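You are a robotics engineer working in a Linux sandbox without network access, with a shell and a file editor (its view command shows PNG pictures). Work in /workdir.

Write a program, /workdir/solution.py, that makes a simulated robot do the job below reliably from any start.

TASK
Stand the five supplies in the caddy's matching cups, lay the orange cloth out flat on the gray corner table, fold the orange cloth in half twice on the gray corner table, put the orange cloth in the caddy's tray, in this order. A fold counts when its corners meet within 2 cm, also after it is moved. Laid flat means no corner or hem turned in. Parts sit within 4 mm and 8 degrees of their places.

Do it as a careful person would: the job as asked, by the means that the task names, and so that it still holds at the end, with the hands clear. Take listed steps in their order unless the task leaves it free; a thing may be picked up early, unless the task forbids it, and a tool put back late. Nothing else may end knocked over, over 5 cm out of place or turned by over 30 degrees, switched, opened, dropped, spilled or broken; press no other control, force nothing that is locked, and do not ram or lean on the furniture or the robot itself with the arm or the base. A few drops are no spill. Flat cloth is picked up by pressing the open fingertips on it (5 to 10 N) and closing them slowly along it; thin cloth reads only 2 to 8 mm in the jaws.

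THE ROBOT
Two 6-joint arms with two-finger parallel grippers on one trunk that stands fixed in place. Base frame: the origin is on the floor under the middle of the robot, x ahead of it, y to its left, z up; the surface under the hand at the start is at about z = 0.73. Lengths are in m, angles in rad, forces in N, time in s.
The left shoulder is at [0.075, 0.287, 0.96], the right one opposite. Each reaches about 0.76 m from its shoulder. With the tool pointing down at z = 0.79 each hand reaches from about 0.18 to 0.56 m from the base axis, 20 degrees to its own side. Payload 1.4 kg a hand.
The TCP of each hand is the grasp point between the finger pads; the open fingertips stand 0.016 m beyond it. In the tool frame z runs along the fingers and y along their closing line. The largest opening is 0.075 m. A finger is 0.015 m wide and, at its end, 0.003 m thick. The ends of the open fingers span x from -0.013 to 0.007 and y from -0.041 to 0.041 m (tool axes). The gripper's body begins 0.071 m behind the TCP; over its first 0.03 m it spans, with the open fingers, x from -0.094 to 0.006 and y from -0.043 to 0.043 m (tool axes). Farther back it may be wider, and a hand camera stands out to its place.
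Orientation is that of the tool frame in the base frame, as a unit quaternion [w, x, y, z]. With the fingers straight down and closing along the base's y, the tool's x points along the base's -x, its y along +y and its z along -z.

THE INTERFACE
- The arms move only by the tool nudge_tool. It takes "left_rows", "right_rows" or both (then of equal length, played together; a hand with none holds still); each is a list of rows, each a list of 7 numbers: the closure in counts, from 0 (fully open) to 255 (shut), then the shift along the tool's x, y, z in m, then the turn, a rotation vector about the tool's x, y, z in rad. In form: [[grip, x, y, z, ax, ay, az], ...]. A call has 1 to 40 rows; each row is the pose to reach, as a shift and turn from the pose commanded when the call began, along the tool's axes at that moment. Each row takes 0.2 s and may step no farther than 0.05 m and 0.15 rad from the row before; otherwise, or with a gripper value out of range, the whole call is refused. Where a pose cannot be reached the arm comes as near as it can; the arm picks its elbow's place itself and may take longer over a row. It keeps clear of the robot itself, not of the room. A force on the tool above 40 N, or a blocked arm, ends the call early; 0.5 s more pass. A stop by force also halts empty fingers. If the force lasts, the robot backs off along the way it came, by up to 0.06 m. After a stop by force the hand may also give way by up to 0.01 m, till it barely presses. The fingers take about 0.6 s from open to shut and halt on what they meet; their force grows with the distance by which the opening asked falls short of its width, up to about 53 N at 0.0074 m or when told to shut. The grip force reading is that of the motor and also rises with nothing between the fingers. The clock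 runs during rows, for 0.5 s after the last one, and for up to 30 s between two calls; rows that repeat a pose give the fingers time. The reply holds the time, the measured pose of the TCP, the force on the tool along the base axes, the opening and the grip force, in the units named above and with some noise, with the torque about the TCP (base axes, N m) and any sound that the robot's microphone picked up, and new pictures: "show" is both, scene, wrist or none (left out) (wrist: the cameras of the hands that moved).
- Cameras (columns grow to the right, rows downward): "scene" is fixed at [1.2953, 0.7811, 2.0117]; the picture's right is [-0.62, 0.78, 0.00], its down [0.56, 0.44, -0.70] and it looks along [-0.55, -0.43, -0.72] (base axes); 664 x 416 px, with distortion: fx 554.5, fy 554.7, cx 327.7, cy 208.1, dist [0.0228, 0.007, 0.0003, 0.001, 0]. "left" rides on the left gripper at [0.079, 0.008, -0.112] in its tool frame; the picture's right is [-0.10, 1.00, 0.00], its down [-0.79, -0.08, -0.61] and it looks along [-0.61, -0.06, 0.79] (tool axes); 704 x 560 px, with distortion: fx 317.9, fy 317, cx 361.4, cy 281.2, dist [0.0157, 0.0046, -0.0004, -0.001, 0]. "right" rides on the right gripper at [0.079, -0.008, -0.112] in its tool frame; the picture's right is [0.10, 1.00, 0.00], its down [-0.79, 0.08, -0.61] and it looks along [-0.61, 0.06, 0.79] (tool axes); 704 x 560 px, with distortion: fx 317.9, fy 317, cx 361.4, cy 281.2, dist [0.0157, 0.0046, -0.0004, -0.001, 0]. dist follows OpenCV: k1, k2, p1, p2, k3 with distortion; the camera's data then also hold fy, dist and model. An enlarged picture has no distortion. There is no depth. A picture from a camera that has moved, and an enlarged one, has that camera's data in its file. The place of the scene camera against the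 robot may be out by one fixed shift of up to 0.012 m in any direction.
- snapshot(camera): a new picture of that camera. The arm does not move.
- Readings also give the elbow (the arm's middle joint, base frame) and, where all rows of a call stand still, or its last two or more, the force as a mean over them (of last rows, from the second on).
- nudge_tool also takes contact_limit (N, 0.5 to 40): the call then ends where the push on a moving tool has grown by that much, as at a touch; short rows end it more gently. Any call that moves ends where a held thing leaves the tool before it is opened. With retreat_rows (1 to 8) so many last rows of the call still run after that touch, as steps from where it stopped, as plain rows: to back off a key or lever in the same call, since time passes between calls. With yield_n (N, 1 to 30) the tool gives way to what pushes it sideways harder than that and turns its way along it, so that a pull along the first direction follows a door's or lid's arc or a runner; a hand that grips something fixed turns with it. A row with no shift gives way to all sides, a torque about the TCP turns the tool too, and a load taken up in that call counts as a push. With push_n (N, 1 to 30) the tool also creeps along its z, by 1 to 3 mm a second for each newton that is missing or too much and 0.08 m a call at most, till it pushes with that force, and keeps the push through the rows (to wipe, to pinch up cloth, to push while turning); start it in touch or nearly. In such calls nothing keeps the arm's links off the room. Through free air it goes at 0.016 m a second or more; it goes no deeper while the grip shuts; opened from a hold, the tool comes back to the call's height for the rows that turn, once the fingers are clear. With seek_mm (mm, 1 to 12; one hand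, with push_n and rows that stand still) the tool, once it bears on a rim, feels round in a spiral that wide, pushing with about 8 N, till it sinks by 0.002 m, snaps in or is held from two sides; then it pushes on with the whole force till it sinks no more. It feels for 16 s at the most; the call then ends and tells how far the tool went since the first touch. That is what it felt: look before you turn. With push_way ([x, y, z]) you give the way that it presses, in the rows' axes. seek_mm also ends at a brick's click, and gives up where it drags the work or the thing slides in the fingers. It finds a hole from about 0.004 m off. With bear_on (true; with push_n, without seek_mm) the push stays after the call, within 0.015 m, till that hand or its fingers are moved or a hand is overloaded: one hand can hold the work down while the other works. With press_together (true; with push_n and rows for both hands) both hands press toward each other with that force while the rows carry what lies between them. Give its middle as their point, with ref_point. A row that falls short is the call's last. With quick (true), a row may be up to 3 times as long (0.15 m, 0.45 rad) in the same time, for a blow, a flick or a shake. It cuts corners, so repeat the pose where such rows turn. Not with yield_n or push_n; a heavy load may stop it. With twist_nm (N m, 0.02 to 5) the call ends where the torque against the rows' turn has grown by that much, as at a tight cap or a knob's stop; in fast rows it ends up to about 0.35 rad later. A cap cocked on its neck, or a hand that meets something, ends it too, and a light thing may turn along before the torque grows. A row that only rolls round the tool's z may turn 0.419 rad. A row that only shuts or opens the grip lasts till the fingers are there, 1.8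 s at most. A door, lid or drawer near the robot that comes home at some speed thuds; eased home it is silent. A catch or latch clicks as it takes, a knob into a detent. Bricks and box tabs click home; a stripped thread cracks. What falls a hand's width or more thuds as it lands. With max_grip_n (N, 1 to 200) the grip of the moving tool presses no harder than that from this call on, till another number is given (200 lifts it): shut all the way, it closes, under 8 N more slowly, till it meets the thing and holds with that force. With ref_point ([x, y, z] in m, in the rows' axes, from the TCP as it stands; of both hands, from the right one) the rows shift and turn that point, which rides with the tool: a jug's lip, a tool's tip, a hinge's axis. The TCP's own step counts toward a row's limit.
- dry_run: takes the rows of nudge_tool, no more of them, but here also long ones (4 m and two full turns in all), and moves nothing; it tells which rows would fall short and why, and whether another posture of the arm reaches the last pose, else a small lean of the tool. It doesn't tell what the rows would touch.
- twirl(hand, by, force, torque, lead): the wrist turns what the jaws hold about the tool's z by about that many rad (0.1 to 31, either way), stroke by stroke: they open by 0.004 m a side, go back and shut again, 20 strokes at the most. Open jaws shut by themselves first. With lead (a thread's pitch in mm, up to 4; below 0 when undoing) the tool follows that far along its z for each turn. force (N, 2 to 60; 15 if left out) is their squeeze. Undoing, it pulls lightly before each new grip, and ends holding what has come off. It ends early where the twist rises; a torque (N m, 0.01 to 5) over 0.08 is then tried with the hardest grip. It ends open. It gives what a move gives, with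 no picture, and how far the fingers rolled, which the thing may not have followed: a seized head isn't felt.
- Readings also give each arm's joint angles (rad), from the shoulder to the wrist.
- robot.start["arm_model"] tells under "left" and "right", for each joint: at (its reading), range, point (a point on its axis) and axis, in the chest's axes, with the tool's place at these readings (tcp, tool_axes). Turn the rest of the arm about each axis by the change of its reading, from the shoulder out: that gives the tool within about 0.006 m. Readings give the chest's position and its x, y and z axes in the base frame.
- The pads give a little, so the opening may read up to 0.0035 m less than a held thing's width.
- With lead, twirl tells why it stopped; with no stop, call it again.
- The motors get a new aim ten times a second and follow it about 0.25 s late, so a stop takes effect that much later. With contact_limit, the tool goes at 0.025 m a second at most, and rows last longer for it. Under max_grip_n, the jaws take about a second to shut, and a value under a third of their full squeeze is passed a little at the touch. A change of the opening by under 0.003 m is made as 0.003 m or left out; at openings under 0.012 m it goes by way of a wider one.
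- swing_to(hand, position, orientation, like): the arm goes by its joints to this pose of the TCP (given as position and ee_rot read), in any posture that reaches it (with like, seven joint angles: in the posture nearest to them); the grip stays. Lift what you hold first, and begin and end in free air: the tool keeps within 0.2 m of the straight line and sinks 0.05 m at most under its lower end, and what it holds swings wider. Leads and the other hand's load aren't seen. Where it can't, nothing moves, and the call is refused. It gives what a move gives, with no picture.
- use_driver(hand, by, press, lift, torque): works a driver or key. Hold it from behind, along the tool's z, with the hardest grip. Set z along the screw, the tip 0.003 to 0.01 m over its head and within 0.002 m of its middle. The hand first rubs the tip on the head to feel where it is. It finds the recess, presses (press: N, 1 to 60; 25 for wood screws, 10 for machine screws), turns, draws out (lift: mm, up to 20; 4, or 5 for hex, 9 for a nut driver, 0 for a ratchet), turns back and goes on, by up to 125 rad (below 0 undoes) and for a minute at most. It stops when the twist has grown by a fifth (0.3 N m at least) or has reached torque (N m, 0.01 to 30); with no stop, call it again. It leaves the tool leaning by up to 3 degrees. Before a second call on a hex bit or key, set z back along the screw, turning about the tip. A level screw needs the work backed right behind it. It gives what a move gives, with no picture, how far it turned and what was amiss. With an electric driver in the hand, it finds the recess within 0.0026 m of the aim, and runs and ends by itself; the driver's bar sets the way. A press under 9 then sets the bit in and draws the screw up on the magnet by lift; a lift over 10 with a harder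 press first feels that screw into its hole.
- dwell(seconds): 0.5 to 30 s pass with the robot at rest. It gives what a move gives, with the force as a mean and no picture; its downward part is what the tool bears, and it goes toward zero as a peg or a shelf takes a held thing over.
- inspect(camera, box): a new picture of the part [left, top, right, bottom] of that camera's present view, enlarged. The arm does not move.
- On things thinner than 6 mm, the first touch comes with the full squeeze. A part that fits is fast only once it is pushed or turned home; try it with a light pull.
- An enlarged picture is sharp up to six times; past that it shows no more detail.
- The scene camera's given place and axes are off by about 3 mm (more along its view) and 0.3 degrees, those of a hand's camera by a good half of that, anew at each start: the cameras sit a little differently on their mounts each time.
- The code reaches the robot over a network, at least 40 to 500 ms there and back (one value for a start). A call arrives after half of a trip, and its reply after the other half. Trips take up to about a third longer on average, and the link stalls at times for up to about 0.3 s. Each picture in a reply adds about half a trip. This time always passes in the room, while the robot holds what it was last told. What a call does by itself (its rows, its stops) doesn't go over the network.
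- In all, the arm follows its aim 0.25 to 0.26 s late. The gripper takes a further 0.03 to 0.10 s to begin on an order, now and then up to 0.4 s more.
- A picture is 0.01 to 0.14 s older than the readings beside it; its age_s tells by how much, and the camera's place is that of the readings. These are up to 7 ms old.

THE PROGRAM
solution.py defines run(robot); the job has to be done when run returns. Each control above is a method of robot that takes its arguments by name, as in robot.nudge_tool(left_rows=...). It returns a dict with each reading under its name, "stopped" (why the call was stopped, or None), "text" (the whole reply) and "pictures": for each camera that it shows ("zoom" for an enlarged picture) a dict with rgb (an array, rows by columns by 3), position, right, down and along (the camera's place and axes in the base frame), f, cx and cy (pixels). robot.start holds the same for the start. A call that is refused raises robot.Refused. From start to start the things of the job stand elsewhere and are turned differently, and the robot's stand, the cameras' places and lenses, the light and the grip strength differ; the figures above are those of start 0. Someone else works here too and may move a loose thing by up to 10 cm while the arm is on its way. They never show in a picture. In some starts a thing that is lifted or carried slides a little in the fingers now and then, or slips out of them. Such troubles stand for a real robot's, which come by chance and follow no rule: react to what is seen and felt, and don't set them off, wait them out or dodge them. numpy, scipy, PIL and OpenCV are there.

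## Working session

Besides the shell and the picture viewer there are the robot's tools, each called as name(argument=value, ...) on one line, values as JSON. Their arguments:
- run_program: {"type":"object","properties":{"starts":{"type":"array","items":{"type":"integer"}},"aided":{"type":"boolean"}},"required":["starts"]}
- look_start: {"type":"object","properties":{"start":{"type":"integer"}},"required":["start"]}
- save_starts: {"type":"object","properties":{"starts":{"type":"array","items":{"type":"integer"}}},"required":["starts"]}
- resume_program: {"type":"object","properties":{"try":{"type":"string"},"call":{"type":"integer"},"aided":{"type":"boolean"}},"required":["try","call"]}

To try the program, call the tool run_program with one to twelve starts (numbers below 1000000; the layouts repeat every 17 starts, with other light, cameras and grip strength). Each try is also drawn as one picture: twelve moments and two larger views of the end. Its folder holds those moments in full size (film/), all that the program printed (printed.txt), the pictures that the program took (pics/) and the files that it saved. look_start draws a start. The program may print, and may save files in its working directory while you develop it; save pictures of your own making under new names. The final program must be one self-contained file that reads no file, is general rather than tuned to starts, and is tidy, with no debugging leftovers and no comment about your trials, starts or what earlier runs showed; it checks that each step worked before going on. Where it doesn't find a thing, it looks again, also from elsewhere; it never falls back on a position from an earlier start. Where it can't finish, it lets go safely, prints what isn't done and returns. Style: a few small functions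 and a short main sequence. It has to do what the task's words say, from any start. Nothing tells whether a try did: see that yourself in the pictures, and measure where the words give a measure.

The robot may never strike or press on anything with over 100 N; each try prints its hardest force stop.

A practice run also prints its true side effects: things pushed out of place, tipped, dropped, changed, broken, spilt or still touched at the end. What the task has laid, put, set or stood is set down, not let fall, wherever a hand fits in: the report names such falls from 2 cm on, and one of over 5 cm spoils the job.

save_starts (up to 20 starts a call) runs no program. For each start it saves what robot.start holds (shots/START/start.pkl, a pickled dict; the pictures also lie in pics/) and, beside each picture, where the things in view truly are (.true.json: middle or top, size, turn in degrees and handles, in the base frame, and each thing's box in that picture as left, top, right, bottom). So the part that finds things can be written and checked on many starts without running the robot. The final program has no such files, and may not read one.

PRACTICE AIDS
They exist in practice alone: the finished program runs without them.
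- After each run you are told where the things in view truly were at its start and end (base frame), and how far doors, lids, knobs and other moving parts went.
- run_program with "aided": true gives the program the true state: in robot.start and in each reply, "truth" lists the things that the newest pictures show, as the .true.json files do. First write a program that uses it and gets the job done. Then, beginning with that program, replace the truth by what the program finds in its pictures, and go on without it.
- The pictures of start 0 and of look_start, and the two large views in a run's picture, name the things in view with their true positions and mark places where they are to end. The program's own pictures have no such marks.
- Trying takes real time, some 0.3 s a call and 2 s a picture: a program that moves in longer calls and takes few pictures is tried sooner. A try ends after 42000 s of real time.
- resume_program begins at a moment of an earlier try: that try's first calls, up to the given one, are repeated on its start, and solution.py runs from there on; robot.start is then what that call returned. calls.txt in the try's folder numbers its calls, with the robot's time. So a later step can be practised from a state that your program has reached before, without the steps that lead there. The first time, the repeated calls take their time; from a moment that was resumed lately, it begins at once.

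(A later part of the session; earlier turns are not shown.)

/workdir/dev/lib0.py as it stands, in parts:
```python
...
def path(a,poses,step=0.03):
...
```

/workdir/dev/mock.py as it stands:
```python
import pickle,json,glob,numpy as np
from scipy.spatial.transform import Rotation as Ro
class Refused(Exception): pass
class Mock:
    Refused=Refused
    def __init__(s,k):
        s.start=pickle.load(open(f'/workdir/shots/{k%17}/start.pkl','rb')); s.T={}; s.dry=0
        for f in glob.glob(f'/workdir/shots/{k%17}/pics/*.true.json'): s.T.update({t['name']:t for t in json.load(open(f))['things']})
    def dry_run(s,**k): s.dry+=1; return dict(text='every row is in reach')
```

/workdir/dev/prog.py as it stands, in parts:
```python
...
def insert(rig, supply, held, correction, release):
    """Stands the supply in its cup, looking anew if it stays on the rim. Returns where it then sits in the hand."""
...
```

View /workdir/dev/s1.png

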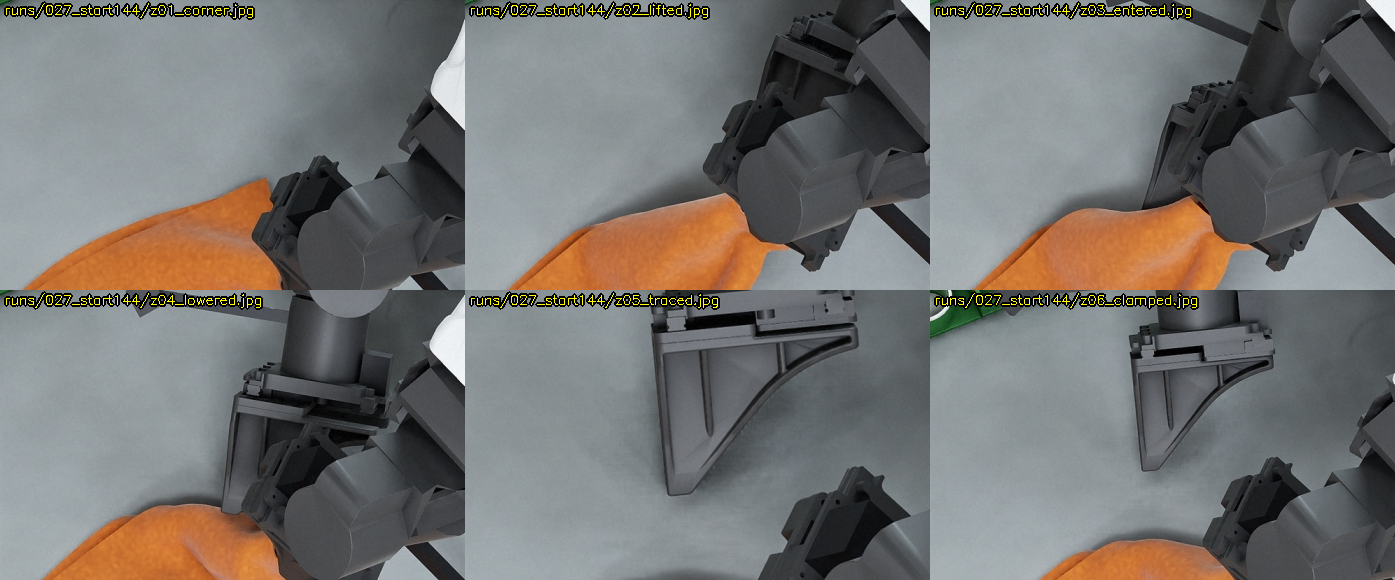

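```bash
cd /workdir; python - <<'E'
import sys; sys.path.insert(0,'dev')
from mock import *
for s in range(17):
    T=Mock(s).T
    if s==0:
        for n,t in T.items(): print(n,{k:v for k,v in t.items() if k not in('box','name')} if 'board' in n or 'table' in n else '')
    g=T['green caddy']; a=np.radians(g['yaw']); R=np.array([[np.cos(a),-np.sin(a)],[np.sin(a),np.cos(a)]]); o=np.array(g['centre'][:2]); f=lambda p:np.round(o+R@p,2).tolist()
    b=[t for n,t in T.items() if 'board' in n]; tb=T.get('gray corner table')
    print(s,'yaw',round(g['yaw']),'tray',f([0,-.035]),'Lnear',f([-.107,-.135]),'Lfar',f([-.107,.135]),'white',f([-.084,.102]),'board',b and (np.round(b[0].get('centre',b[0].get('top'))[:2],2).tolist(),b[0].get('yaw')),'cloth',np.round(np.mean(T['orange cloth']['own_corners'],0)[:2],2))
E
grep -n "force on the tool" -B3 runs/032_start144/trace.txt | cut -c1-330
```

```text
green caddy 
alcohol bottle 
glue stick 
grease jar 
needle tube 
oil bottle 
orange cloth 
gray corner table {'top': [0.456, -0.085, 0.73], 'size': [1.0, 0.58], 'yaw': -90.0}
caddy's tray 
supplies board {'centre': [0.349, -0.388, 0.736], 'size': [0.16, 0.23, 0.012], 'yaw': -84.0, 'tilt': 0, 'foot_top_z': [0.73, 0.742]}
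teal t-shirt 
0 yaw -97 tray [0.35, -0.14] Lnear [0.26, -0.02] Lfar [0.53, -0.05] white [0.49, -0.07] board ([0.35, -0.39], -84.0) cloth [0.55 0.38]
1 yaw -76 tray [0.4, -0.21] Lnear [0.28, -0.13] Lfar [0.54, -0.07] white [0.52, -0.1] board ([0.44, -0.45], -93.0) cloth [0.56 0.34]
2 yaw -72 tray [0.33, -0.25] Lnear [0.21, -0.18] Lfar [0.46, -0.1] white [0.44, -0.13] board ([0.34, -0.54], -102.0) cloth [0.47 0.28]
3 yaw -78 tray [0.3, -0.24] Lnear [0.18, -0.16] Lfar [0.44, -0.1] white [0.41, -0.13] board ([0.3, -0.5], -94.0) cloth [0.43 0.27]
4 yaw -71 tray [0.4, -0.09] Lnear [0.27, -0.02] Lfar [0.53, 0.07] white [0.5, 0.04] board ([0.36, -0.43], -87.0) cloth [0.57 0.34]
5 yaw -87 tray [0.33, -0.17] Lnear [0.23, -0.07] Lfar [0.5, -0.06] white [0.46, -0.08] board ([0.33, -0.44], -87.0) cloth [0.46 0.31]
6 yaw -111 tray [0.38, -0.06] Lnear [0.33, 0.07] Lfar [0.58, -0.02] white [0.54, -0.03] board ([0.36, -0.42], -90.0) cloth [0.57 0.32]
7 yaw -70 tray [0.33, -0.13] Lnear [0.2, -0.06] Lfar [0.46, 0.03] white [0.43, -0.0] board ([0.36, -0.44], -102.0) cloth [0.46 0.32]
8 yaw -96 tray [0.31, -0.19] Lnear [0.23, -0.07] Lfar [0.49, -0.1] white [0.46, -0.12] board ([0.3, -0.49], -90.0) cloth [0.52 0.3 ]
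9 yaw -68 tray [0.34, -0.14] Lnear [0.2, -0.08] Lfar [0.46, 0.02] white [0.43, -0.01] board ([0.34, -0.44], -87.0) cloth [0.54 0.33]
10 yaw -94 tray [0.35, -0.23] Lnear [0.25, -0.12] Lfar [0.52, -0.14] white [0.49, -0.16] board ([0.32, -0.46], -90.0) cloth [0.47 0.35]
11 yaw -94 tray [0.29, -0.18] Lnear [0.2, -0.07] Lfar [0.47, -0.09] white [0.43, -0.11] board ([0.29, -0.48], -86.0) cloth [0.43 0.3 ]
12 yaw -77 tray [0.43, -0.19] Lnear [0.31, -0.11] Lfar [0.57, -0.05] white [0.54, -0.08] board ([0.41, -0.47], -107.0) cloth [0.53 0.31]
13 yaw -89 tray [0.33, -0.29] Lnear [0.23, -0.18] Lfar [0.5, -0.18] white [0.47, -0.2] board ([0.35, -0.51], -95.0) cloth [0.53 0.25]
14 yaw -102 tray [0.31, -0.21] Lnear [0.24, -0.08] Lfar [0.5, -0.14] white [0.47, -0.16] board ([0.29, -0.49], -90.0) cloth [0.53 0.28]
15 yaw -91 tray [0.38, -0.18] Lnear [0.28, -0.07] Lfar [0.55, -0.08] white [0.52, -0.1] board ([0.38, -0.41], -89.0) cloth [0.51 0.39]
16 yaw -84 tray [0.44, -0.14] Lnear [0.33, -0.04] Lfar [0.6, -0.02] white [0.57, -0.04] board ([0.43, -0.38], -90.0) cloth [0.53 0.4 ]
145-145 267.2 {'show': 'wrist', 'left_rows': 1} | l [0.41  0.205 0.768] q[ 0.08  0.72  2.75 -1.27  0.93 -1.51] w0.0502 F[-1.7, -0.1, 0.4] 
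146-146 268.2 {'left_rows': 2} | l [0.414 0.203 0.766] q[ 0.08  0.75  2.74 -1.29  0.92 -1.52] w0.0498 F[-2.0, 1.1, 5.2] 
147-147 269.4 {'push_n': 2, 'push_way': [0.34, -0.8, 0.49], 'left_rows': 3} | l [0.415 0.204 0.765] q[ 0.08  0.77  2.74 -1.32  0.92 -1.52] w0.0498 F[-3.9, 2.0, 6.2] 
148:148 271.2 {'push_n': 2, 'push_way': [0.34, -0.8, 0.49], 'left_rows': 10} | l [0.426 0.2   0.766] q[ 0.07  0.74  2.69 -1.22  0.9  -1.51] w0.0502 F[1.0, 0.7, -1.2] ['stops so far: 1, the hardest at 40 N', 'stopped in row 7 (left hand): the force on the tool passed its limit at 40 N (the readings are from after the stop); the c
```

```bash
cd /workdir; ls; ls dev src runs | head -150; wc -l src/* dev/base*.py
```

```text
dev
pics
runs
shots
solution.py
src
start0
dev:
base17.py
base18.py
base19.py
base20.py
base21.py
base22.py
base23.py
bld.sh
cal.pkl
core.py
dbg.py
exp1.py
exp10.py
exp11.py
exp12.py
exp13.py
exp14.py
exp15.py
exp16.py
exp17.py
exp18.py
exp19.py
exp2.py
exp20.py
exp21.py
exp22.py
exp23.py
exp3.py
exp4.py
exp5.py
exp6.py
exp7.py
exp8.py
exp9.py
fit3.pkl
free3.pkl
g1.py
lib0.py
lint.py
load.py
m1.py
m10.py
m11.py
m12.py
m2.py
m3.py
m4.py
m5.py
m6.py
m7.py
m8.py
m9.py
mk.sh
mock.py
ortho.py
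prog.py
s1.png
s2.png
sheet.py
sim.py
state.py
sup.py
t1.py
t2.py
u1.py
u2.py
u3.py
u4.py
u5.py
u6.py
u7.py
u8.py
u9.py
v1.py
v2.py
v3.py
v4.py
v5.py
w1.py
w2.py
w3.py
w4.py
w5.py
x1.py
x10.py
x11.py
x12.py
x13.py
x2.py
x3.py
x4.py
x5.py
x6.py
x7.py
x8.py
x9.py
y1.py
y2.py
y3.py
y4.py
y5.py
y6.py
z1.py
z2.py
z3.py
z4.py
z5.py
z6.py
z7.py

runs:
002_start0
003_start0
004_start7
005_start1
005_start11
005_start2
005_start5
006_start20
006_start3
006_start37
006_start54
006_start71
006_start88
007_start3
008_start3
009_start3
010_start20
010_start3
010_start37
010_start54
010_start71
010_start88
011_start20
011_start3
011_start37
011_start54
011_start71
011_start88
012_start0
013_start10
013_start11
013_start13
013_start14
013_start15
013_start2
013_start3
013_start4
013_start5
   570 src/a_base.py
   162 src/b_find.py
   109 src/c_plan.py
   241 src/d_supplies.py
    59 src/e_see.py
   129 src/f_cloth.py
    77 dev/base17.py
    75 dev/base18.py
    79 dev/base19.py
    86 dev/base20.py
    72 dev/base21.py
    94 dev/base22.py
    94 dev/base23.py
  1847 total
```

```bash
cd /workdir; cat src/a_base.py
```

```text
"""Stands five supplies in a caddy's cups, lays a cloth flat, folds it twice and puts it in the caddy's tray.

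Everything is found with the hand cameras. The caddy doubles as the calibration target of both arms.
A pose is a pair (position, axes as the columns of a matrix) in the base frame.
"""
import contextlib
import copy
import itertools

import cv2
import numpy as np
from scipy.linalg import block_diag
from scipy.ndimage import gaussian_filter1d, map_coordinates
from scipy.optimize import least_squares
from scipy.spatial import ConvexHull
from scipy.spatial.transform import Rotation

TABLE = .73
TRANSIT = TABLE + .2
UP = np.array([0., 0., 1.])
FULL_OPENING = .075
FINGERTIP = .016
CAMERA = np.array([.079, 0, -.112])
HUES = dict(red=(2, 14, .3), yellow=(52, 12, .4), green=(125, 38, .15),  # hue, spread, least saturation
            teal=(186, 17, .2), blue=(218, 16, .3), purple=(266, 24, .25))


class Failed(Exception):
    """A step did not work."""


# ---------------------------------------------------------------- geometry

def turn(vector):
    return Rotation.from_rotvec(vector).as_matrix()


def turn_of(matrix):
    return Rotation.from_matrix(matrix).as_rotvec()


def norm(v):
    return np.linalg.norm(v, axis=-1)


def unit(v):
    return v / (norm(v)[..., None] + 1e-12)


def way(heading):
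    return np.array([np.cos(heading), np.sin(heading), 0.])


def heading_of(v):
    return np.arctan2(v[1], v[0])


def level(point, z):
    return np.array([point[0], point[1], z])


def hand_axes(heading, tilt=0.):
    """Tool axes with the fingers down, leaning toward `heading` by `tilt`, and the camera behind them."""
    return turn(heading * UP) @ np.diag([-1., 1., -1.]) @ turn([0, -tilt, 0])


def frame_of(axis, side):
    """Axes with z along `axis` and y as near to `side` as can be."""
    x = unit(np.cross(side, axis))
    return np.transpose([x, np.cross(unit(axis), x), unit(axis)])


def raised(pose, by):
    return pose[0] + by * UP, pose[1]


def twisted(pose, twist):
    return pose[0] + twist[:3], turn(twist[3:]) @ pose[1]


def between(a, b, share):
    return a[0] + share * (b[0] - a[0]), a[1] @ turn(share * turn_of(a[1].T @ b[1]))


def apart(a, b):
    """How far two poses differ, a turn of 1 rad counting as 6 cm."""
    return norm(a[0] - b[0]) + .06 * norm(turn_of(a[1].T @ b[1]))


def lever(point, pivot):
    """Maps a small shift and turn about `pivot` to the twist that it gives at `point`."""
    return np.block([[np.eye(3), np.cross(point - pivot, np.eye(3))], [np.zeros((3, 3)), np.eye(3)]])


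def cross_entropy(score, mean, cov, floor, rounds, count=600):
    """Maximises score(samples, round) by refitting a Gaussian to its best samples."""
    rng = np.random.default_rng(0)
    for step in range(rounds):
        samples = rng.multivariate_normal(mean, cov, count)
        best = samples[np.argsort(-score(samples, step))[:count // 25]]
        mean, cov = best.mean(0), 1.5 * np.cov(best.T) + np.diag(np.square(floor))
    return mean


# ---------------------------------------------------------------- the robot

def box(x, y, z):
    return np.array(list(itertools.product(x, y, z)))


def hand_parts(opening):
    """The corners of the hand's convex parts in the tool frame: fingertips, finger roots, plate, motors and camera."""
    knuckle = box((-.035, .007), (0, .008), [-.012])
    tip = np.r_[box((-.013, .005), (0, .003), [FINGERTIP]), knuckle]
    root = np.r_[knuckle, box((-.098, .007), (0, .025), (-.05, -.06))]
    return [(part + [0, opening / 2, 0]) * [1, side, 1] for part in (tip, root) for side in (1, -1)] + [
        box((-.098, .007), (-.045, .045), (-.061, -.1)), box((-.11, .02), (-.065, .065), (-.13, -.22)),
        np.r_[CAMERA + box((-.012, .012), (-.02, .02), (-.012, .012)), box([0], (-.02, .02), (-.085, -.125))]]


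class Arm:
    """One arm: its kinematics, its latest readings and how far these are from the truth."""
    JOINTS = [0, 1, 3, 4, 5, 6]
    MASSES = np.array([1.4, 1., .45, .4, .7])
    SAG = np.array([0, .4, .4, 8, 13, 0]) * 1e-3
    STIFFNESS = np.array([80, 80, 80, 20, 10, 10])
    BACKLASH = np.array([1.7, .4, 0, .3, .5, .8]) * 1e-3

    def __init__(self, side, start, errors):
        model, chest = start['arm_model'][side], np.array(start['chest position'])
        self.side, self.errors = side, errors
        self.zero, self.limits, points, axes = (np.array(model[k])[self.JOINTS] for k in ('at', 'range', 'point', 'axis'))
        self.points, self.axes = points + chest, unit(axes)
        self.tool = model['tcp'] + chest, Rotation.from_matrix(np.transpose(model['tool_axes'])).as_matrix()
        self.limits[2, 0] = .38  # keeps the elbow from straightening
        self.shoulder, self.opening = self.points[0], FULL_OPENING
        self.q, self.last_way = self.zero, np.zeros(6)
        self.read(start)

    def read(self, reply):
        q = np.array(reply[self.side + '_joint angles'])[self.JOINTS]
        self.last_way = np.where(abs(q - self.q) > .002, np.sign(q - self.q), self.last_way)
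        self.q, self.width, self.push = q, reply[self.side + '_width'], reply[self.side + '_wrist_force'][2]
        w, *xyz = reply[self.side + '_ee_rot']
        self.reading = np.array(reply[self.side + '_position']), Rotation.from_quat([*xyz, w]).as_matrix()

    def chain(self, q):
        """The tool's pose, and a point on and the direction of each joint's axis."""
        axes, shift, points, lines = np.eye(3), np.zeros(3), [], []
        for line, point, angle in zip(self.axes, self.points, q - self.zero):
            points.append(axes @ point + shift)
            lines.append(axes @ line)
            axes = axes @ cv2.Rodrigues(line * angle)[0]
            shift = points[-1] - axes @ point
        return (axes @ self.tool[0] + shift, axes @ self.tool[1]), np.array(points), np.array(lines)

    def solve(self, pose, q=None, margin=.07):
        """Joint angles that reach the pose (near q, if that is given), or None."""
        if q is None:
            swing = heading_of(pose[0] - self.shoulder) - heading_of(self.tool[0] - self.shoulder)
            q = np.r_[self.zero[0] + swing * self.axes[0, 2], .6, 1.4, 1., self.zero[4], 0]
        for _ in range(25):
            (p, axes), points, lines = self.chain(q)
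            miss = np.r_[pose[0] - p, cv2.Rodrigues(pose[1] @ axes.T)[0].ravel()]
            if abs(miss).max() < 5e-4:
                return q
            jacobian = np.c_[np.cross(lines, p - points), lines]
            step = np.linalg.solve(jacobian @ jacobian.T + 2e-4 * np.eye(6), jacobian @ miss)
            q = np.clip(q + step * min(1, .6 / abs(step).max()), self.limits[:, 0] + margin, self.limits[:, 1] - margin)
        return None

    def reaches(self, pose, margin=.1):
        """Whether the tool can truly be brought to the pose, with the joints so far from their ends."""
        q = self.solve(pose, margin=0)
        return q is not None and self.solve(twisted(pose, -self.error_at(q)), q, margin) is not None

    def leaned(self, pose):
        """The pose with the fingers swung outward just enough to be in reach."""
        axis = np.cross(way(heading_of(pose[0] - self.shoulder)), UP)
        options = ((pose[0], turn(angle * axis) @ pose[1]) for angle in np.arange(0, 1, .1))
        return next((option for option in options if self.reaches(option, .12)), pose)

    def route(self, pose, height):
        """Poses that lead straight up to `height`, across as the joints would go, and straight down to the pose."""
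        ends = [[self.leaned((level(p, max(p[2], z)), axes)) for z in (min(p[2] + .04, height), height)] for p, axes in (self.pose, pose)]
        a, b = (self.solve(end[1], margin=0) for end in ends)
        across = [] if a is None or b is None else [self.chain(a + share * (b - a))[0] for share in (.25, .5, .75)]
        stops = ends[0] + [self.leaned((level(p, max(p[2], height)), axes)) for p, axes in across] + ends[1][::-1] + [pose]
        return [b for a, b in zip([self.pose] + stops, stops) if apart(a, b) > .001] or [pose]

    def reading_after(self, turns):
        """What the reading will be once the joints have turned by so much."""
        (p, axes), (q, turned) = self.chain(self.q)[0], self.chain(self.q + turns)[0]
        return self.reading[0] + q - p, turned @ axes.T @ self.reading[1]

    def straining(self, force):
        """The reading to aim for so that the soft joints push on what the fingertips touch with this force."""
        (p, axes), points, lines = self.chain(self.q)
        return self.reading_after(np.cross(lines, p + FINGERTIP * axes[:, 2] - points) @ force / self.STIFFNESS)

    def steering(self, point, shift):
        """The reading that shifts a point riding with the hand: by the wrist alone if only x and y are given,
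        and never by the elbow, which moves in jerks."""
        _, points, lines = self.chain(self.q)
        used = [0, 0, 0, 1, 1, 0] if len(shift) == 2 else [1, 1, 0, 1, 0, 0]
        return self.reading_after(shift @ np.linalg.pinv(np.cross(lines, point - points)[:, :len(shift)] * np.c_[used]))

    def shapes(self):
        p, axes = self.pose
        return [p + part @ axes.T for part in hand_parts(self.width)]

    def error_model(self, q):
        """The twist from read to true pose is known + gain @ errors (joint offsets, then the arm's seat)."""
        (p, axes), points, lines = self.chain(q)
        jacobian = np.c_[np.cross(lines, p - points), lines].T
        centres = np.array([points[1:3].mean(0), points[2:4].mean(0), points[4], points[5], p + axes @ [-.03, 0, -.09]])
        load = [(np.cross(centres[max(j - 1, 0):] - points[j], -9.81 * UP) @ lines[j]) @ self.MASSES[max(j - 1, 0):]
                for j in range(6)]
        return jacobian @ (self.SAG * load - self.BACKLASH * self.last_way), np.c_[jacobian, lever(p, self.shoulder)]

    def error_at(self, q):
        known, gain = self.error_model(q)
        return known + gain @ self.errors

    @property
    def pose(self):
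        return twisted(self.reading, self.error_at(self.q))

    def readings_for(self, poses):
        """What the readings will be when the tool truly is at these poses."""
        q, result = self.q, []
        for pose in poses:
            solved = self.solve(twisted(pose, -self.error_at(q)), q, 0)
            q = q if solved is None else solved
            result.append(twisted(pose, -self.error_at(q)))
        return result

    def rows(self, readings, opening=None):
        """The rows that lead through these readings while the fingers go evenly to the opening."""
        (p, axes), rows, spin = self.reading, [], np.zeros(3)
        openings = np.linspace(self.opening, self.opening if opening is None else opening, len(readings) + 1)[1:]
        for (position, turned), self.opening in zip(readings, openings):
            short = turn_of(axes.T @ turned)
            spin = min(short, short - 2 * np.pi * unit(short), key=lambda v: norm(v - spin))
            rows.append(np.r_[255 * np.clip(1 - self.opening / FULL_OPENING, 0, 1), (position - p) @ axes, spin].tolist())
        return rows


class Rig:
    """Both arms and one Kalman filter for the caddy's place (x, y, yaw) and the arms' errors."""
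    ARM_SPREAD = [.012, .012, .012, .04, .04, .045, .015, .01, .006, .012, .018, .012]

    def __init__(self, robot):
        self.robot, self.supplies, self.soft = robot, new_supplies(), np.zeros((0, 3))
        self.state = np.zeros(27)
        self.cov = np.diag(np.r_[.02, .02, .1, self.ARM_SPREAD, self.ARM_SPREAD]) ** 2
        self.slots = dict(left=slice(3, 15), right=slice(15, 27))
        self.left, self.right = self.arms = [Arm(side, robot.start, self.state[slot]) for side, slot in self.slots.items()]
        for arm in self.arms:  # the tool's position, unlike its axes, is read to some millimetres
            self.update(self.gain(arm, arm.error_model(arm.q)[1])[:3], np.zeros(3), np.eye(3) * .006 ** 2)

    def gain(self, arm, part):
        whole = np.zeros((6, 27))
        whole[:, self.slots[arm.side]] = part
        return whole

    def update(self, gain, surprise, noise):
        blend = self.cov @ gain.T @ np.linalg.inv(gain @ self.cov @ gain.T + noise)
        self.state += blend @ surprise
        self.cov -= blend @ gain @ self.cov
        return gain @ blend @ surprise

    @property
    def caddy(self):
        return level(self.state, TABLE), turn(self.state[2] * UP)

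    def play(self, tracks, opening=None, **options):
        """One call that takes each arm through its list of readings."""
        reply = self.robot.nudge_tool(**{arm.side + '_rows': arm.rows(track, opening) for arm, track in tracks.items()}, **options)
        for arm in self.arms:
            arm.read(reply)
        return reply

    def move(self, paths, step=.035, **options):
        """Takes each arm through its list of poses, all in step. Returns why that was cut short, or None."""
        marks = {arm: [arm.reading] + arm.readings_for(poses) for arm, poses in paths.items()}
        tracks = {arm: [] for arm in paths}
        for legs in zip(*(zip(m, m[1:]) for m in marks.values())):
            count = 1 + int(max(max(norm(b[0] - a[0]) / step, norm(turn_of(a[1].T @ b[1])) / .12) for a, b in legs))
            for arm, (a, b) in zip(paths, legs):
                tracks[arm] += [between(a, b, (k + 1) / count) for k in range(count)]
        for first in range(0, len(tracks[arm]), 26):
            part = {arm: track[first:first + 26] for arm, track in tracks.items()}
            stopped = self.play(part, **options)['stopped']
            if stopped or any(norm(arm.reading[0] - track[-1][0]) > .03 for arm, track in part.items()):
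                return stopped or 'fell short'

    def allows(self, paths):
        """Whether the robot would follow the paths without coming too near to itself."""
        rows = {arm.side + '_rows': arm.rows(arm.readings_for(poses)) for arm, poses in paths.items()}
        try:
            return 'fall short' not in self.robot.dry_run(**rows)['text']
        except self.robot.Refused:
            return False

    def settle(self, targets, within=.002, tries=4):
        """Repeats small moves till the soft arms have truly arrived."""
        for _ in range(tries):
            off = {arm: [pose] for arm, pose in targets.items() if apart(arm.pose, pose) > within}
            if off:
                self.move(off, step=.02)

    def press(self, arms, force):
        """Bears down with so many newtons more; with None, takes off whatever push the arms now have."""
        aims = {arm: arm.straining(UP * (max(arm.push, 0) if force is None else -force)) for arm in arms}
        return self.play({arm: [between(arm.reading, aims[arm], k / 4) for k in (1, 2, 3, 4)] for arm in arms})

    def set_fingers(self, arms, opening, rows=1, **options):
        return self.play({arm: [arm.reading] * rows for arm in arms}, opening, **options)

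    def look(self, arm):
        return View(arm, self.play({arm: [arm.reading]}, show='wrist')['pictures'][arm.side])


class View:
    """A hand camera's picture, undistorted, with the hand's pose and a mask of what the hand leaves free."""

    def __init__(self, arm, picture):
        self.arm, self.reading, self.error = arm, arm.reading, arm.error_model(arm.q)
        self.correction = np.zeros(6)
        p, axes = arm.reading
        self.mount = (picture['position'] - p) @ axes, axes.T @ np.transpose([picture[k] for k in ('right', 'down', 'along')])
        self.lens = np.array([[picture['f'], 0, picture['cx'] - .5],
                              [0, picture.get('fy', picture['f']), picture['cy'] - .5], [0, 0, 1]])
        self.rgb, self.whole = (cv2.undistort(image, self.lens, np.array(picture.get('dist', [0.] * 5)))
                               for image in (picture['rgb'], np.ones(picture['rgb'].shape[:2], np.uint8)))
        self.hand = [self.pixels(part) for part in hand_parts(arm.width)[:5]]
        self.free, self.maps = self.without([]).free, {}

    def without(self, shapes, hand=True):
        """The same view with these convex sets of points masked out, and its own hand too unless told otherwise."""
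        view, free = copy.copy(self), self.whole.copy()
        ahead = self.pose[1] @ self.mount[1][:, 2]
        for pixels in hand * self.hand + [self.project(points) for points in shapes if ((points - self.eye) @ ahead).min() > .02]:
            cv2.fillConvexPoly(free, cv2.convexHull(pixels.round().astype(np.int32)), 0)
        view.free, view.maps = cv2.erode(free, np.ones((5, 5), np.uint8), borderValue=0), {}
        return view

    @property
    def pose(self):
        return twisted(self.reading, self.error[0] + self.error[1] @ self.arm.errors + self.correction)

    @property
    def eye(self):
        p, axes = self.pose
        return p + axes @ self.mount[0]

    def pixels(self, local):
        seen = (local - self.mount[0]) @ self.mount[1] @ self.lens.T
        return seen[..., :2] / np.maximum(seen[..., 2:], .01)

    def project(self, points):
        p, axes = self.pose
        return self.pixels((points - p) @ axes)

    def ground(self, pixels, z=TABLE):
        """Where the pixels' rays meet the level plane at height z."""
        rays = np.c_[pixels, np.ones(len(pixels))] @ (self.pose[1] @ self.mount[1] @ np.linalg.inv(self.lens)).T
        return self.eye + rays * (z - self.eye[2]) / np.minimum(rays[:, 2:], -.05)

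    def colour(self, name):
        """How surely each pixel has the named colour, from 0 to 1."""
        if name not in self.maps:
            smooth = cv2.GaussianBlur(self.rgb, (0, 0), .7).astype(np.float32) / 255
            h, s, v = cv2.split(cv2.cvtColor(smooth, cv2.COLOR_RGB2HSV))
            if name == 'white':
                pale = v * (1 - 1.5 * s)
                share = np.clip(2.5 * pale / np.median(pale[(s < .25) & (v > .25)]) - 2.6, 0, 1)
            elif name == 'orange':  # its saturation, with the table taken as neutral gray
                h, s, v = cv2.split(cv2.cvtColor(smooth / np.median(smooth[(s < .25) & (v > .25)], 0), cv2.COLOR_RGB2HSV))
                share = s * (abs(h - 27) < 13) * (v > .65)
            else:
                hue, spread, saturation = HUES[name]
                share = np.exp(-(((h - hue + 180) % 360 - 180) / spread) ** 4)
                share *= np.clip((s - saturation) / .2, 0, 1) * np.clip(v / .08 - .5, 0, 1)
            self.maps[name] = share
        return self.maps[name] * self.free

    def layers(self, name, blur):
        """Red, green, blue and the share of the named colour or of a white label on it, blurred."""
        if (name, blur) not in self.maps:
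            share = self.colour(name)
            share = np.maximum(share, .8 * self.colour('white') * cv2.dilate(share, np.ones((41, 41), np.uint8)))
            self.maps[name, blur] = cv2.GaussianBlur(np.float32(np.dstack([self.rgb, share])), (0, 0), .8 * blur)
        return self.maps[name, blur]


def sample(image, pixels):
    return map_coordinates(image, np.moveaxis(pixels[..., ::-1], -1, 0), order=1)


def plane(z, cell, low=(.1, -.9), high=(.9, .75)):
    """A grid of points on a level plane; its rows run along x."""
    x, y = np.meshgrid(np.arange(low[0], high[0], cell), np.arange(low[1], high[1], cell), indexing='ij')
    return np.stack([x, y, np.full_like(x, z)], -1)


def look_at(point, heading, tilt, distance, lead=.28):
    """The pose from which the point is seen `lead` rad ahead of the fingers' direction."""
    axes = hand_axes(heading, tilt)
    return point - axes @ (CAMERA + distance * np.array([-np.sin(lead), 0, np.cos(lead)])), axes


# ---------------------------------------------------------------- the caddy

CUPS = dict(blue=(.0915, .0125), red=(.057, .010), yellow=(.012, .023), purple=(-.0375, .0145), white=(-.084, .020))
CUP_ROW, RIM, FLOOR = .102, .024, .004
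PLATE, TRAY_END = (.107, .135), .065
CONTRAST = dict(green=(-.5, 1, -.5), blue=(0, -.7, 1), red=(1, -1, 0), yellow=(1, 0, -.3),
                purple=(.5, -.7, .7), white=(.5, 0, .5))


def caddy_outline(eye):
    """Points, tangents and colours of the caddy's silhouette and cup rims seen from `eye`, all in its own frame."""
    (x, y), found = PLATE, []
    corners = np.array([(-x, -y, 0), (x, -y, 0), (x, TRAY_END, 0), (x, y, 0), (-x, y, 0), (-x, TRAY_END, 0), (-x, -y, 0)])
    for a, b, height in zip(corners, corners[1:], (RIM, RIM, FLOOR, FLOOR, FLOOR, RIM)):
        along = unit(b - a)
        facing = (eye - a) @ np.cross(along, UP) > 0
        for point in a + np.arange(.015, norm(b - a) - .01, .008)[:, None] * along:
            if not (facing and point[1] == -y and abs(point[0]) < .07):  # the label breaks this edge
                found.append((point + UP * (.0015 if facing else height - .0005), along, 'green'))
    for name, (x, radius) in CUPS.items():
        for out in map(way, np.arange(20) * np.pi / 10):
            found.append(([x, CUP_ROW, RIM - .0005] + out * (radius + .0011), np.cross(UP, out), name))
    return map(np.array, zip(*found))


def search_caddy(view):
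    """The caddy's rough x, y and yaw by matching its plan against the view, and how well that matches."""
    cell = .005
    grid = plane(TABLE + .015, cell)
    pixels = view.project(grid)
    layers = [2 * view.colour('green') - view.free, sum(view.colour(name) for name in CUPS if name != 'white')]
    seen = np.float32([sample(layer, pixels) for layer in layers])
    patch, results = plane(0, cell, (-.2, -.2), (.2025, .2025)), []
    for yaw in np.arange(-np.pi, np.pi, .07):
        x, y, _ = np.moveaxis(patch @ turn(yaw * UP), -1, 0)
        outside = np.maximum(abs(x) - PLATE[0], abs(y) - PLATE[1])
        cups = np.any([np.hypot(x - at, y - CUP_ROW) < radius + .008 for at, radius in CUPS.values()], 0)
        plan = np.float32([(outside < 0) * ~cups * 1. - (outside > 0) * (outside < .025), 3. * cups])
        match = sum(cv2.filter2D(a, -1, b, borderType=cv2.BORDER_CONSTANT) for a, b in zip(seen, plan))
        results.append((match.max() / (outside < 0).sum(), *grid.reshape(-1, 3)[match.argmax(), :2], yaw))
    return max(results)


def fit_caddy(view, caddy, cov):
    """The twist of the hand that lays the caddy's outline on the picture, and its covariance; or None."""
    origin, axes = caddy
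    p, hand = view.pose
    points, tangents, names = caddy_outline((view.eye - origin) @ axes)
    points, tangents, edge = points @ axes.T + origin, tangents @ axes.T, names == 'green'

    def seen(places, twists):
        return view.pixels((places - p - twists[..., None, :3]) @ turn(twists[..., 3:]) @ hand)

    across = .006 * np.cross(tangents[edge], UP)

    def overlap(twists, step):
        blur = lambda image: cv2.GaussianBlur(image, (0, 0), max(6 - step, 1.5))
        green = blur(view.colour('green') - .5 * view.free)
        total = (sample(green, seen(points[edge] - across, twists)) - sample(green, seen(points[edge] + across, twists))).sum(1)
        for name in CUPS:
            total += sample(blur(view.colour(name)), seen(points[names == name], twists)).sum(1) * (.6 if name == 'white' else 2)
        return total - .5 * (twists @ np.linalg.inv(cov) * twists).sum(1)

    twist = cross_entropy(overlap, np.zeros(6), cov, [.0007] * 3 + [.002] * 3, 8)
    weights, prior = np.array([CONTRAST[name] for name in names]), np.linalg.cholesky(np.linalg.inv(4 * cov)).T
    for reach in 6, 4, 3, 2.5:
        at = seen(points, twist)
        along = unit(seen(points + 1e-4 * tangents, twist) - at)
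        targets, normals, ok = trace(view, at, along, reach, weights, ~edge)

        def misses(x):
            return ((seen(points, x) - targets) * normals).sum(1)[ok]

        fit = least_squares(lambda x: np.r_[misses(x), .5 * prior @ x], twist, loss='cauchy', f_scale=max(.4, reach / 8), x_scale=.01)
        twist = fit.x
    good = abs(misses(twist)) < 1.2
    visible = sample(view.free, at) > .9
    if good.sum() < max(30, .45 * visible.sum()) or (~edge[ok] & good).sum() < .17 * (visible & ~edge).sum() - 4:
        return None
    return twist, .6 ** 2 * np.linalg.inv(fit.jac.T @ fit.jac)


def trace(view, at, along, reach, weights=None, ridge=None):
    """Looks across each point of an outline for any edge nearby, or for a falling edge or a ridge of weighted colours."""
    normals = along[:, ::-1] * [-1, 1]
    offsets = np.arange(-reach - 4, reach + 4.01, .125)
    line = at[:, None] + normals[:, None] * offsets[:, None]
    image = view.rgb.astype(np.float32)
    values = sum(cv2.remap(image, np.float32(line + k * along[:, None]), None, cv2.INTER_CUBIC) for k in (-1, 0, 1)) / 3
    slope, bend = 8 * gaussian_filter1d(values, 7, 1, 1), 64 * gaussian_filter1d(values, 10, 1, 2)
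    strength = norm(slope) if weights is None else -(np.where(ridge[:, None, None], bend, slope) * weights[:, None]).sum(2)
    strength = strength[:, 32:-32]
    best = strength.argmax(1)
    ok = (strength.max(1) > 3) & (best > 0) & (best < strength.shape[1] - 1) & (sample(view.free, line).min(1) > 0)
    return at + normals * offsets[32 + best, None], normals, ok


def sight_caddy(rig, views, in_front=()):
    """Refines the filter and the views' own poses by the caddy in them, searching the first anew if that has moved."""
    noise = np.diag([.001] * 3 + [.0025] * 3) ** 2
    place, cov = rig.state[:3], rig.cov.copy()
    in_front = [*in_front, *(s.surface(s.in_cup(rig.caddy)) for s in rig.supplies if s.done)]
    for anew in (False, True) if place.any() else (True,):
        if anew:
            match, *place = search_caddy(views[0])
            if match < .3:
                return False
            cov[:3], cov[:, :3] = 0, 0
            cov[:3, :3] = np.diag([.012, .012, .07]) ** 2
        origin, sightings = level(place, TABLE), []
        for view in views:
            gain = rig.gain(view.arm, view.error[1])
            gain[:, :3] = -lever(view.pose[0], origin)[:, [0, 1, 5]]
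            expected = gain @ cov @ gain.T + noise
            clear = view.without(in_front + [shape for other in rig.arms if other is not view.arm for shape in other.shapes()])
            fit = fit_caddy(clear, (origin, turn(place[2] * UP)), expected + 4 * noise)
            if fit and (anew or fit[0] @ np.linalg.solve(expected + fit[1], fit[0]) < 40):
                sightings.append((view, gain, fit[0], noise + fit[1]))
        if sightings:
            seen, gains, twists, noises = zip(*sightings)
            rig.state[:3], rig.cov = place, cov
            explained = rig.update(np.concatenate(gains), np.concatenate(twists), block_diag(*noises))
            for view, correction in zip(seen, twists - explained.reshape(-1, 6)):
                view.correction = correction
            return True
    return False


def visit(rig, arm, poses):
    """Takes the arm to the first of the poses that it can reach; tells whether there was one."""
    for pose in poses:
        path = arm.reaches(pose, .07) and {arm: arm.route(pose, TRANSIT)}
        if path and rig.allows(path):
            rig.move(path, step=.045)
            return True
    return False


def park(rig, *arms):
    """Raises the hands and takes them to their own sides."""
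    homes = {arm: (np.array([.28, 1.4 * arm.shoulder[1], 1.02]), hand_axes(0)) for arm in arms}
    rig.move({arm: [arm.leaned((level(arm.pose[0], max(arm.pose[0][2], .96)), arm.pose[1])), homes[arm]] for arm in arms}, step=.045)


def calibrate(rig, arm):
    """Views the caddy from several sides, till its place and this arm's errors are known."""
    sightings = 0
    for swing, tilt, shift in (0, .2, 0), (.9, .15, .15), (-.9, .15, -.15), (0, .6, .3), (.5, .45, -.3), (-.5, .45, 0), (0, 0, 0):
        point = rig.caddy[0] if rig.state[:3].any() else np.array([.42, -.18 + shift, TABLE])
        heading = heading_of(point - arm.shoulder)
        if visit(rig, arm, (look_at(point, heading + swing * less, tilt + more, .37)
                            for less in (1, .6) for more in (0, .2, -.2, -.4, .4))):
            sightings += sight_caddy(rig, [rig.look(arm)])
        if sightings == 4:
            return
    if sightings < 2:
        raise Failed('the caddy was not found')
```

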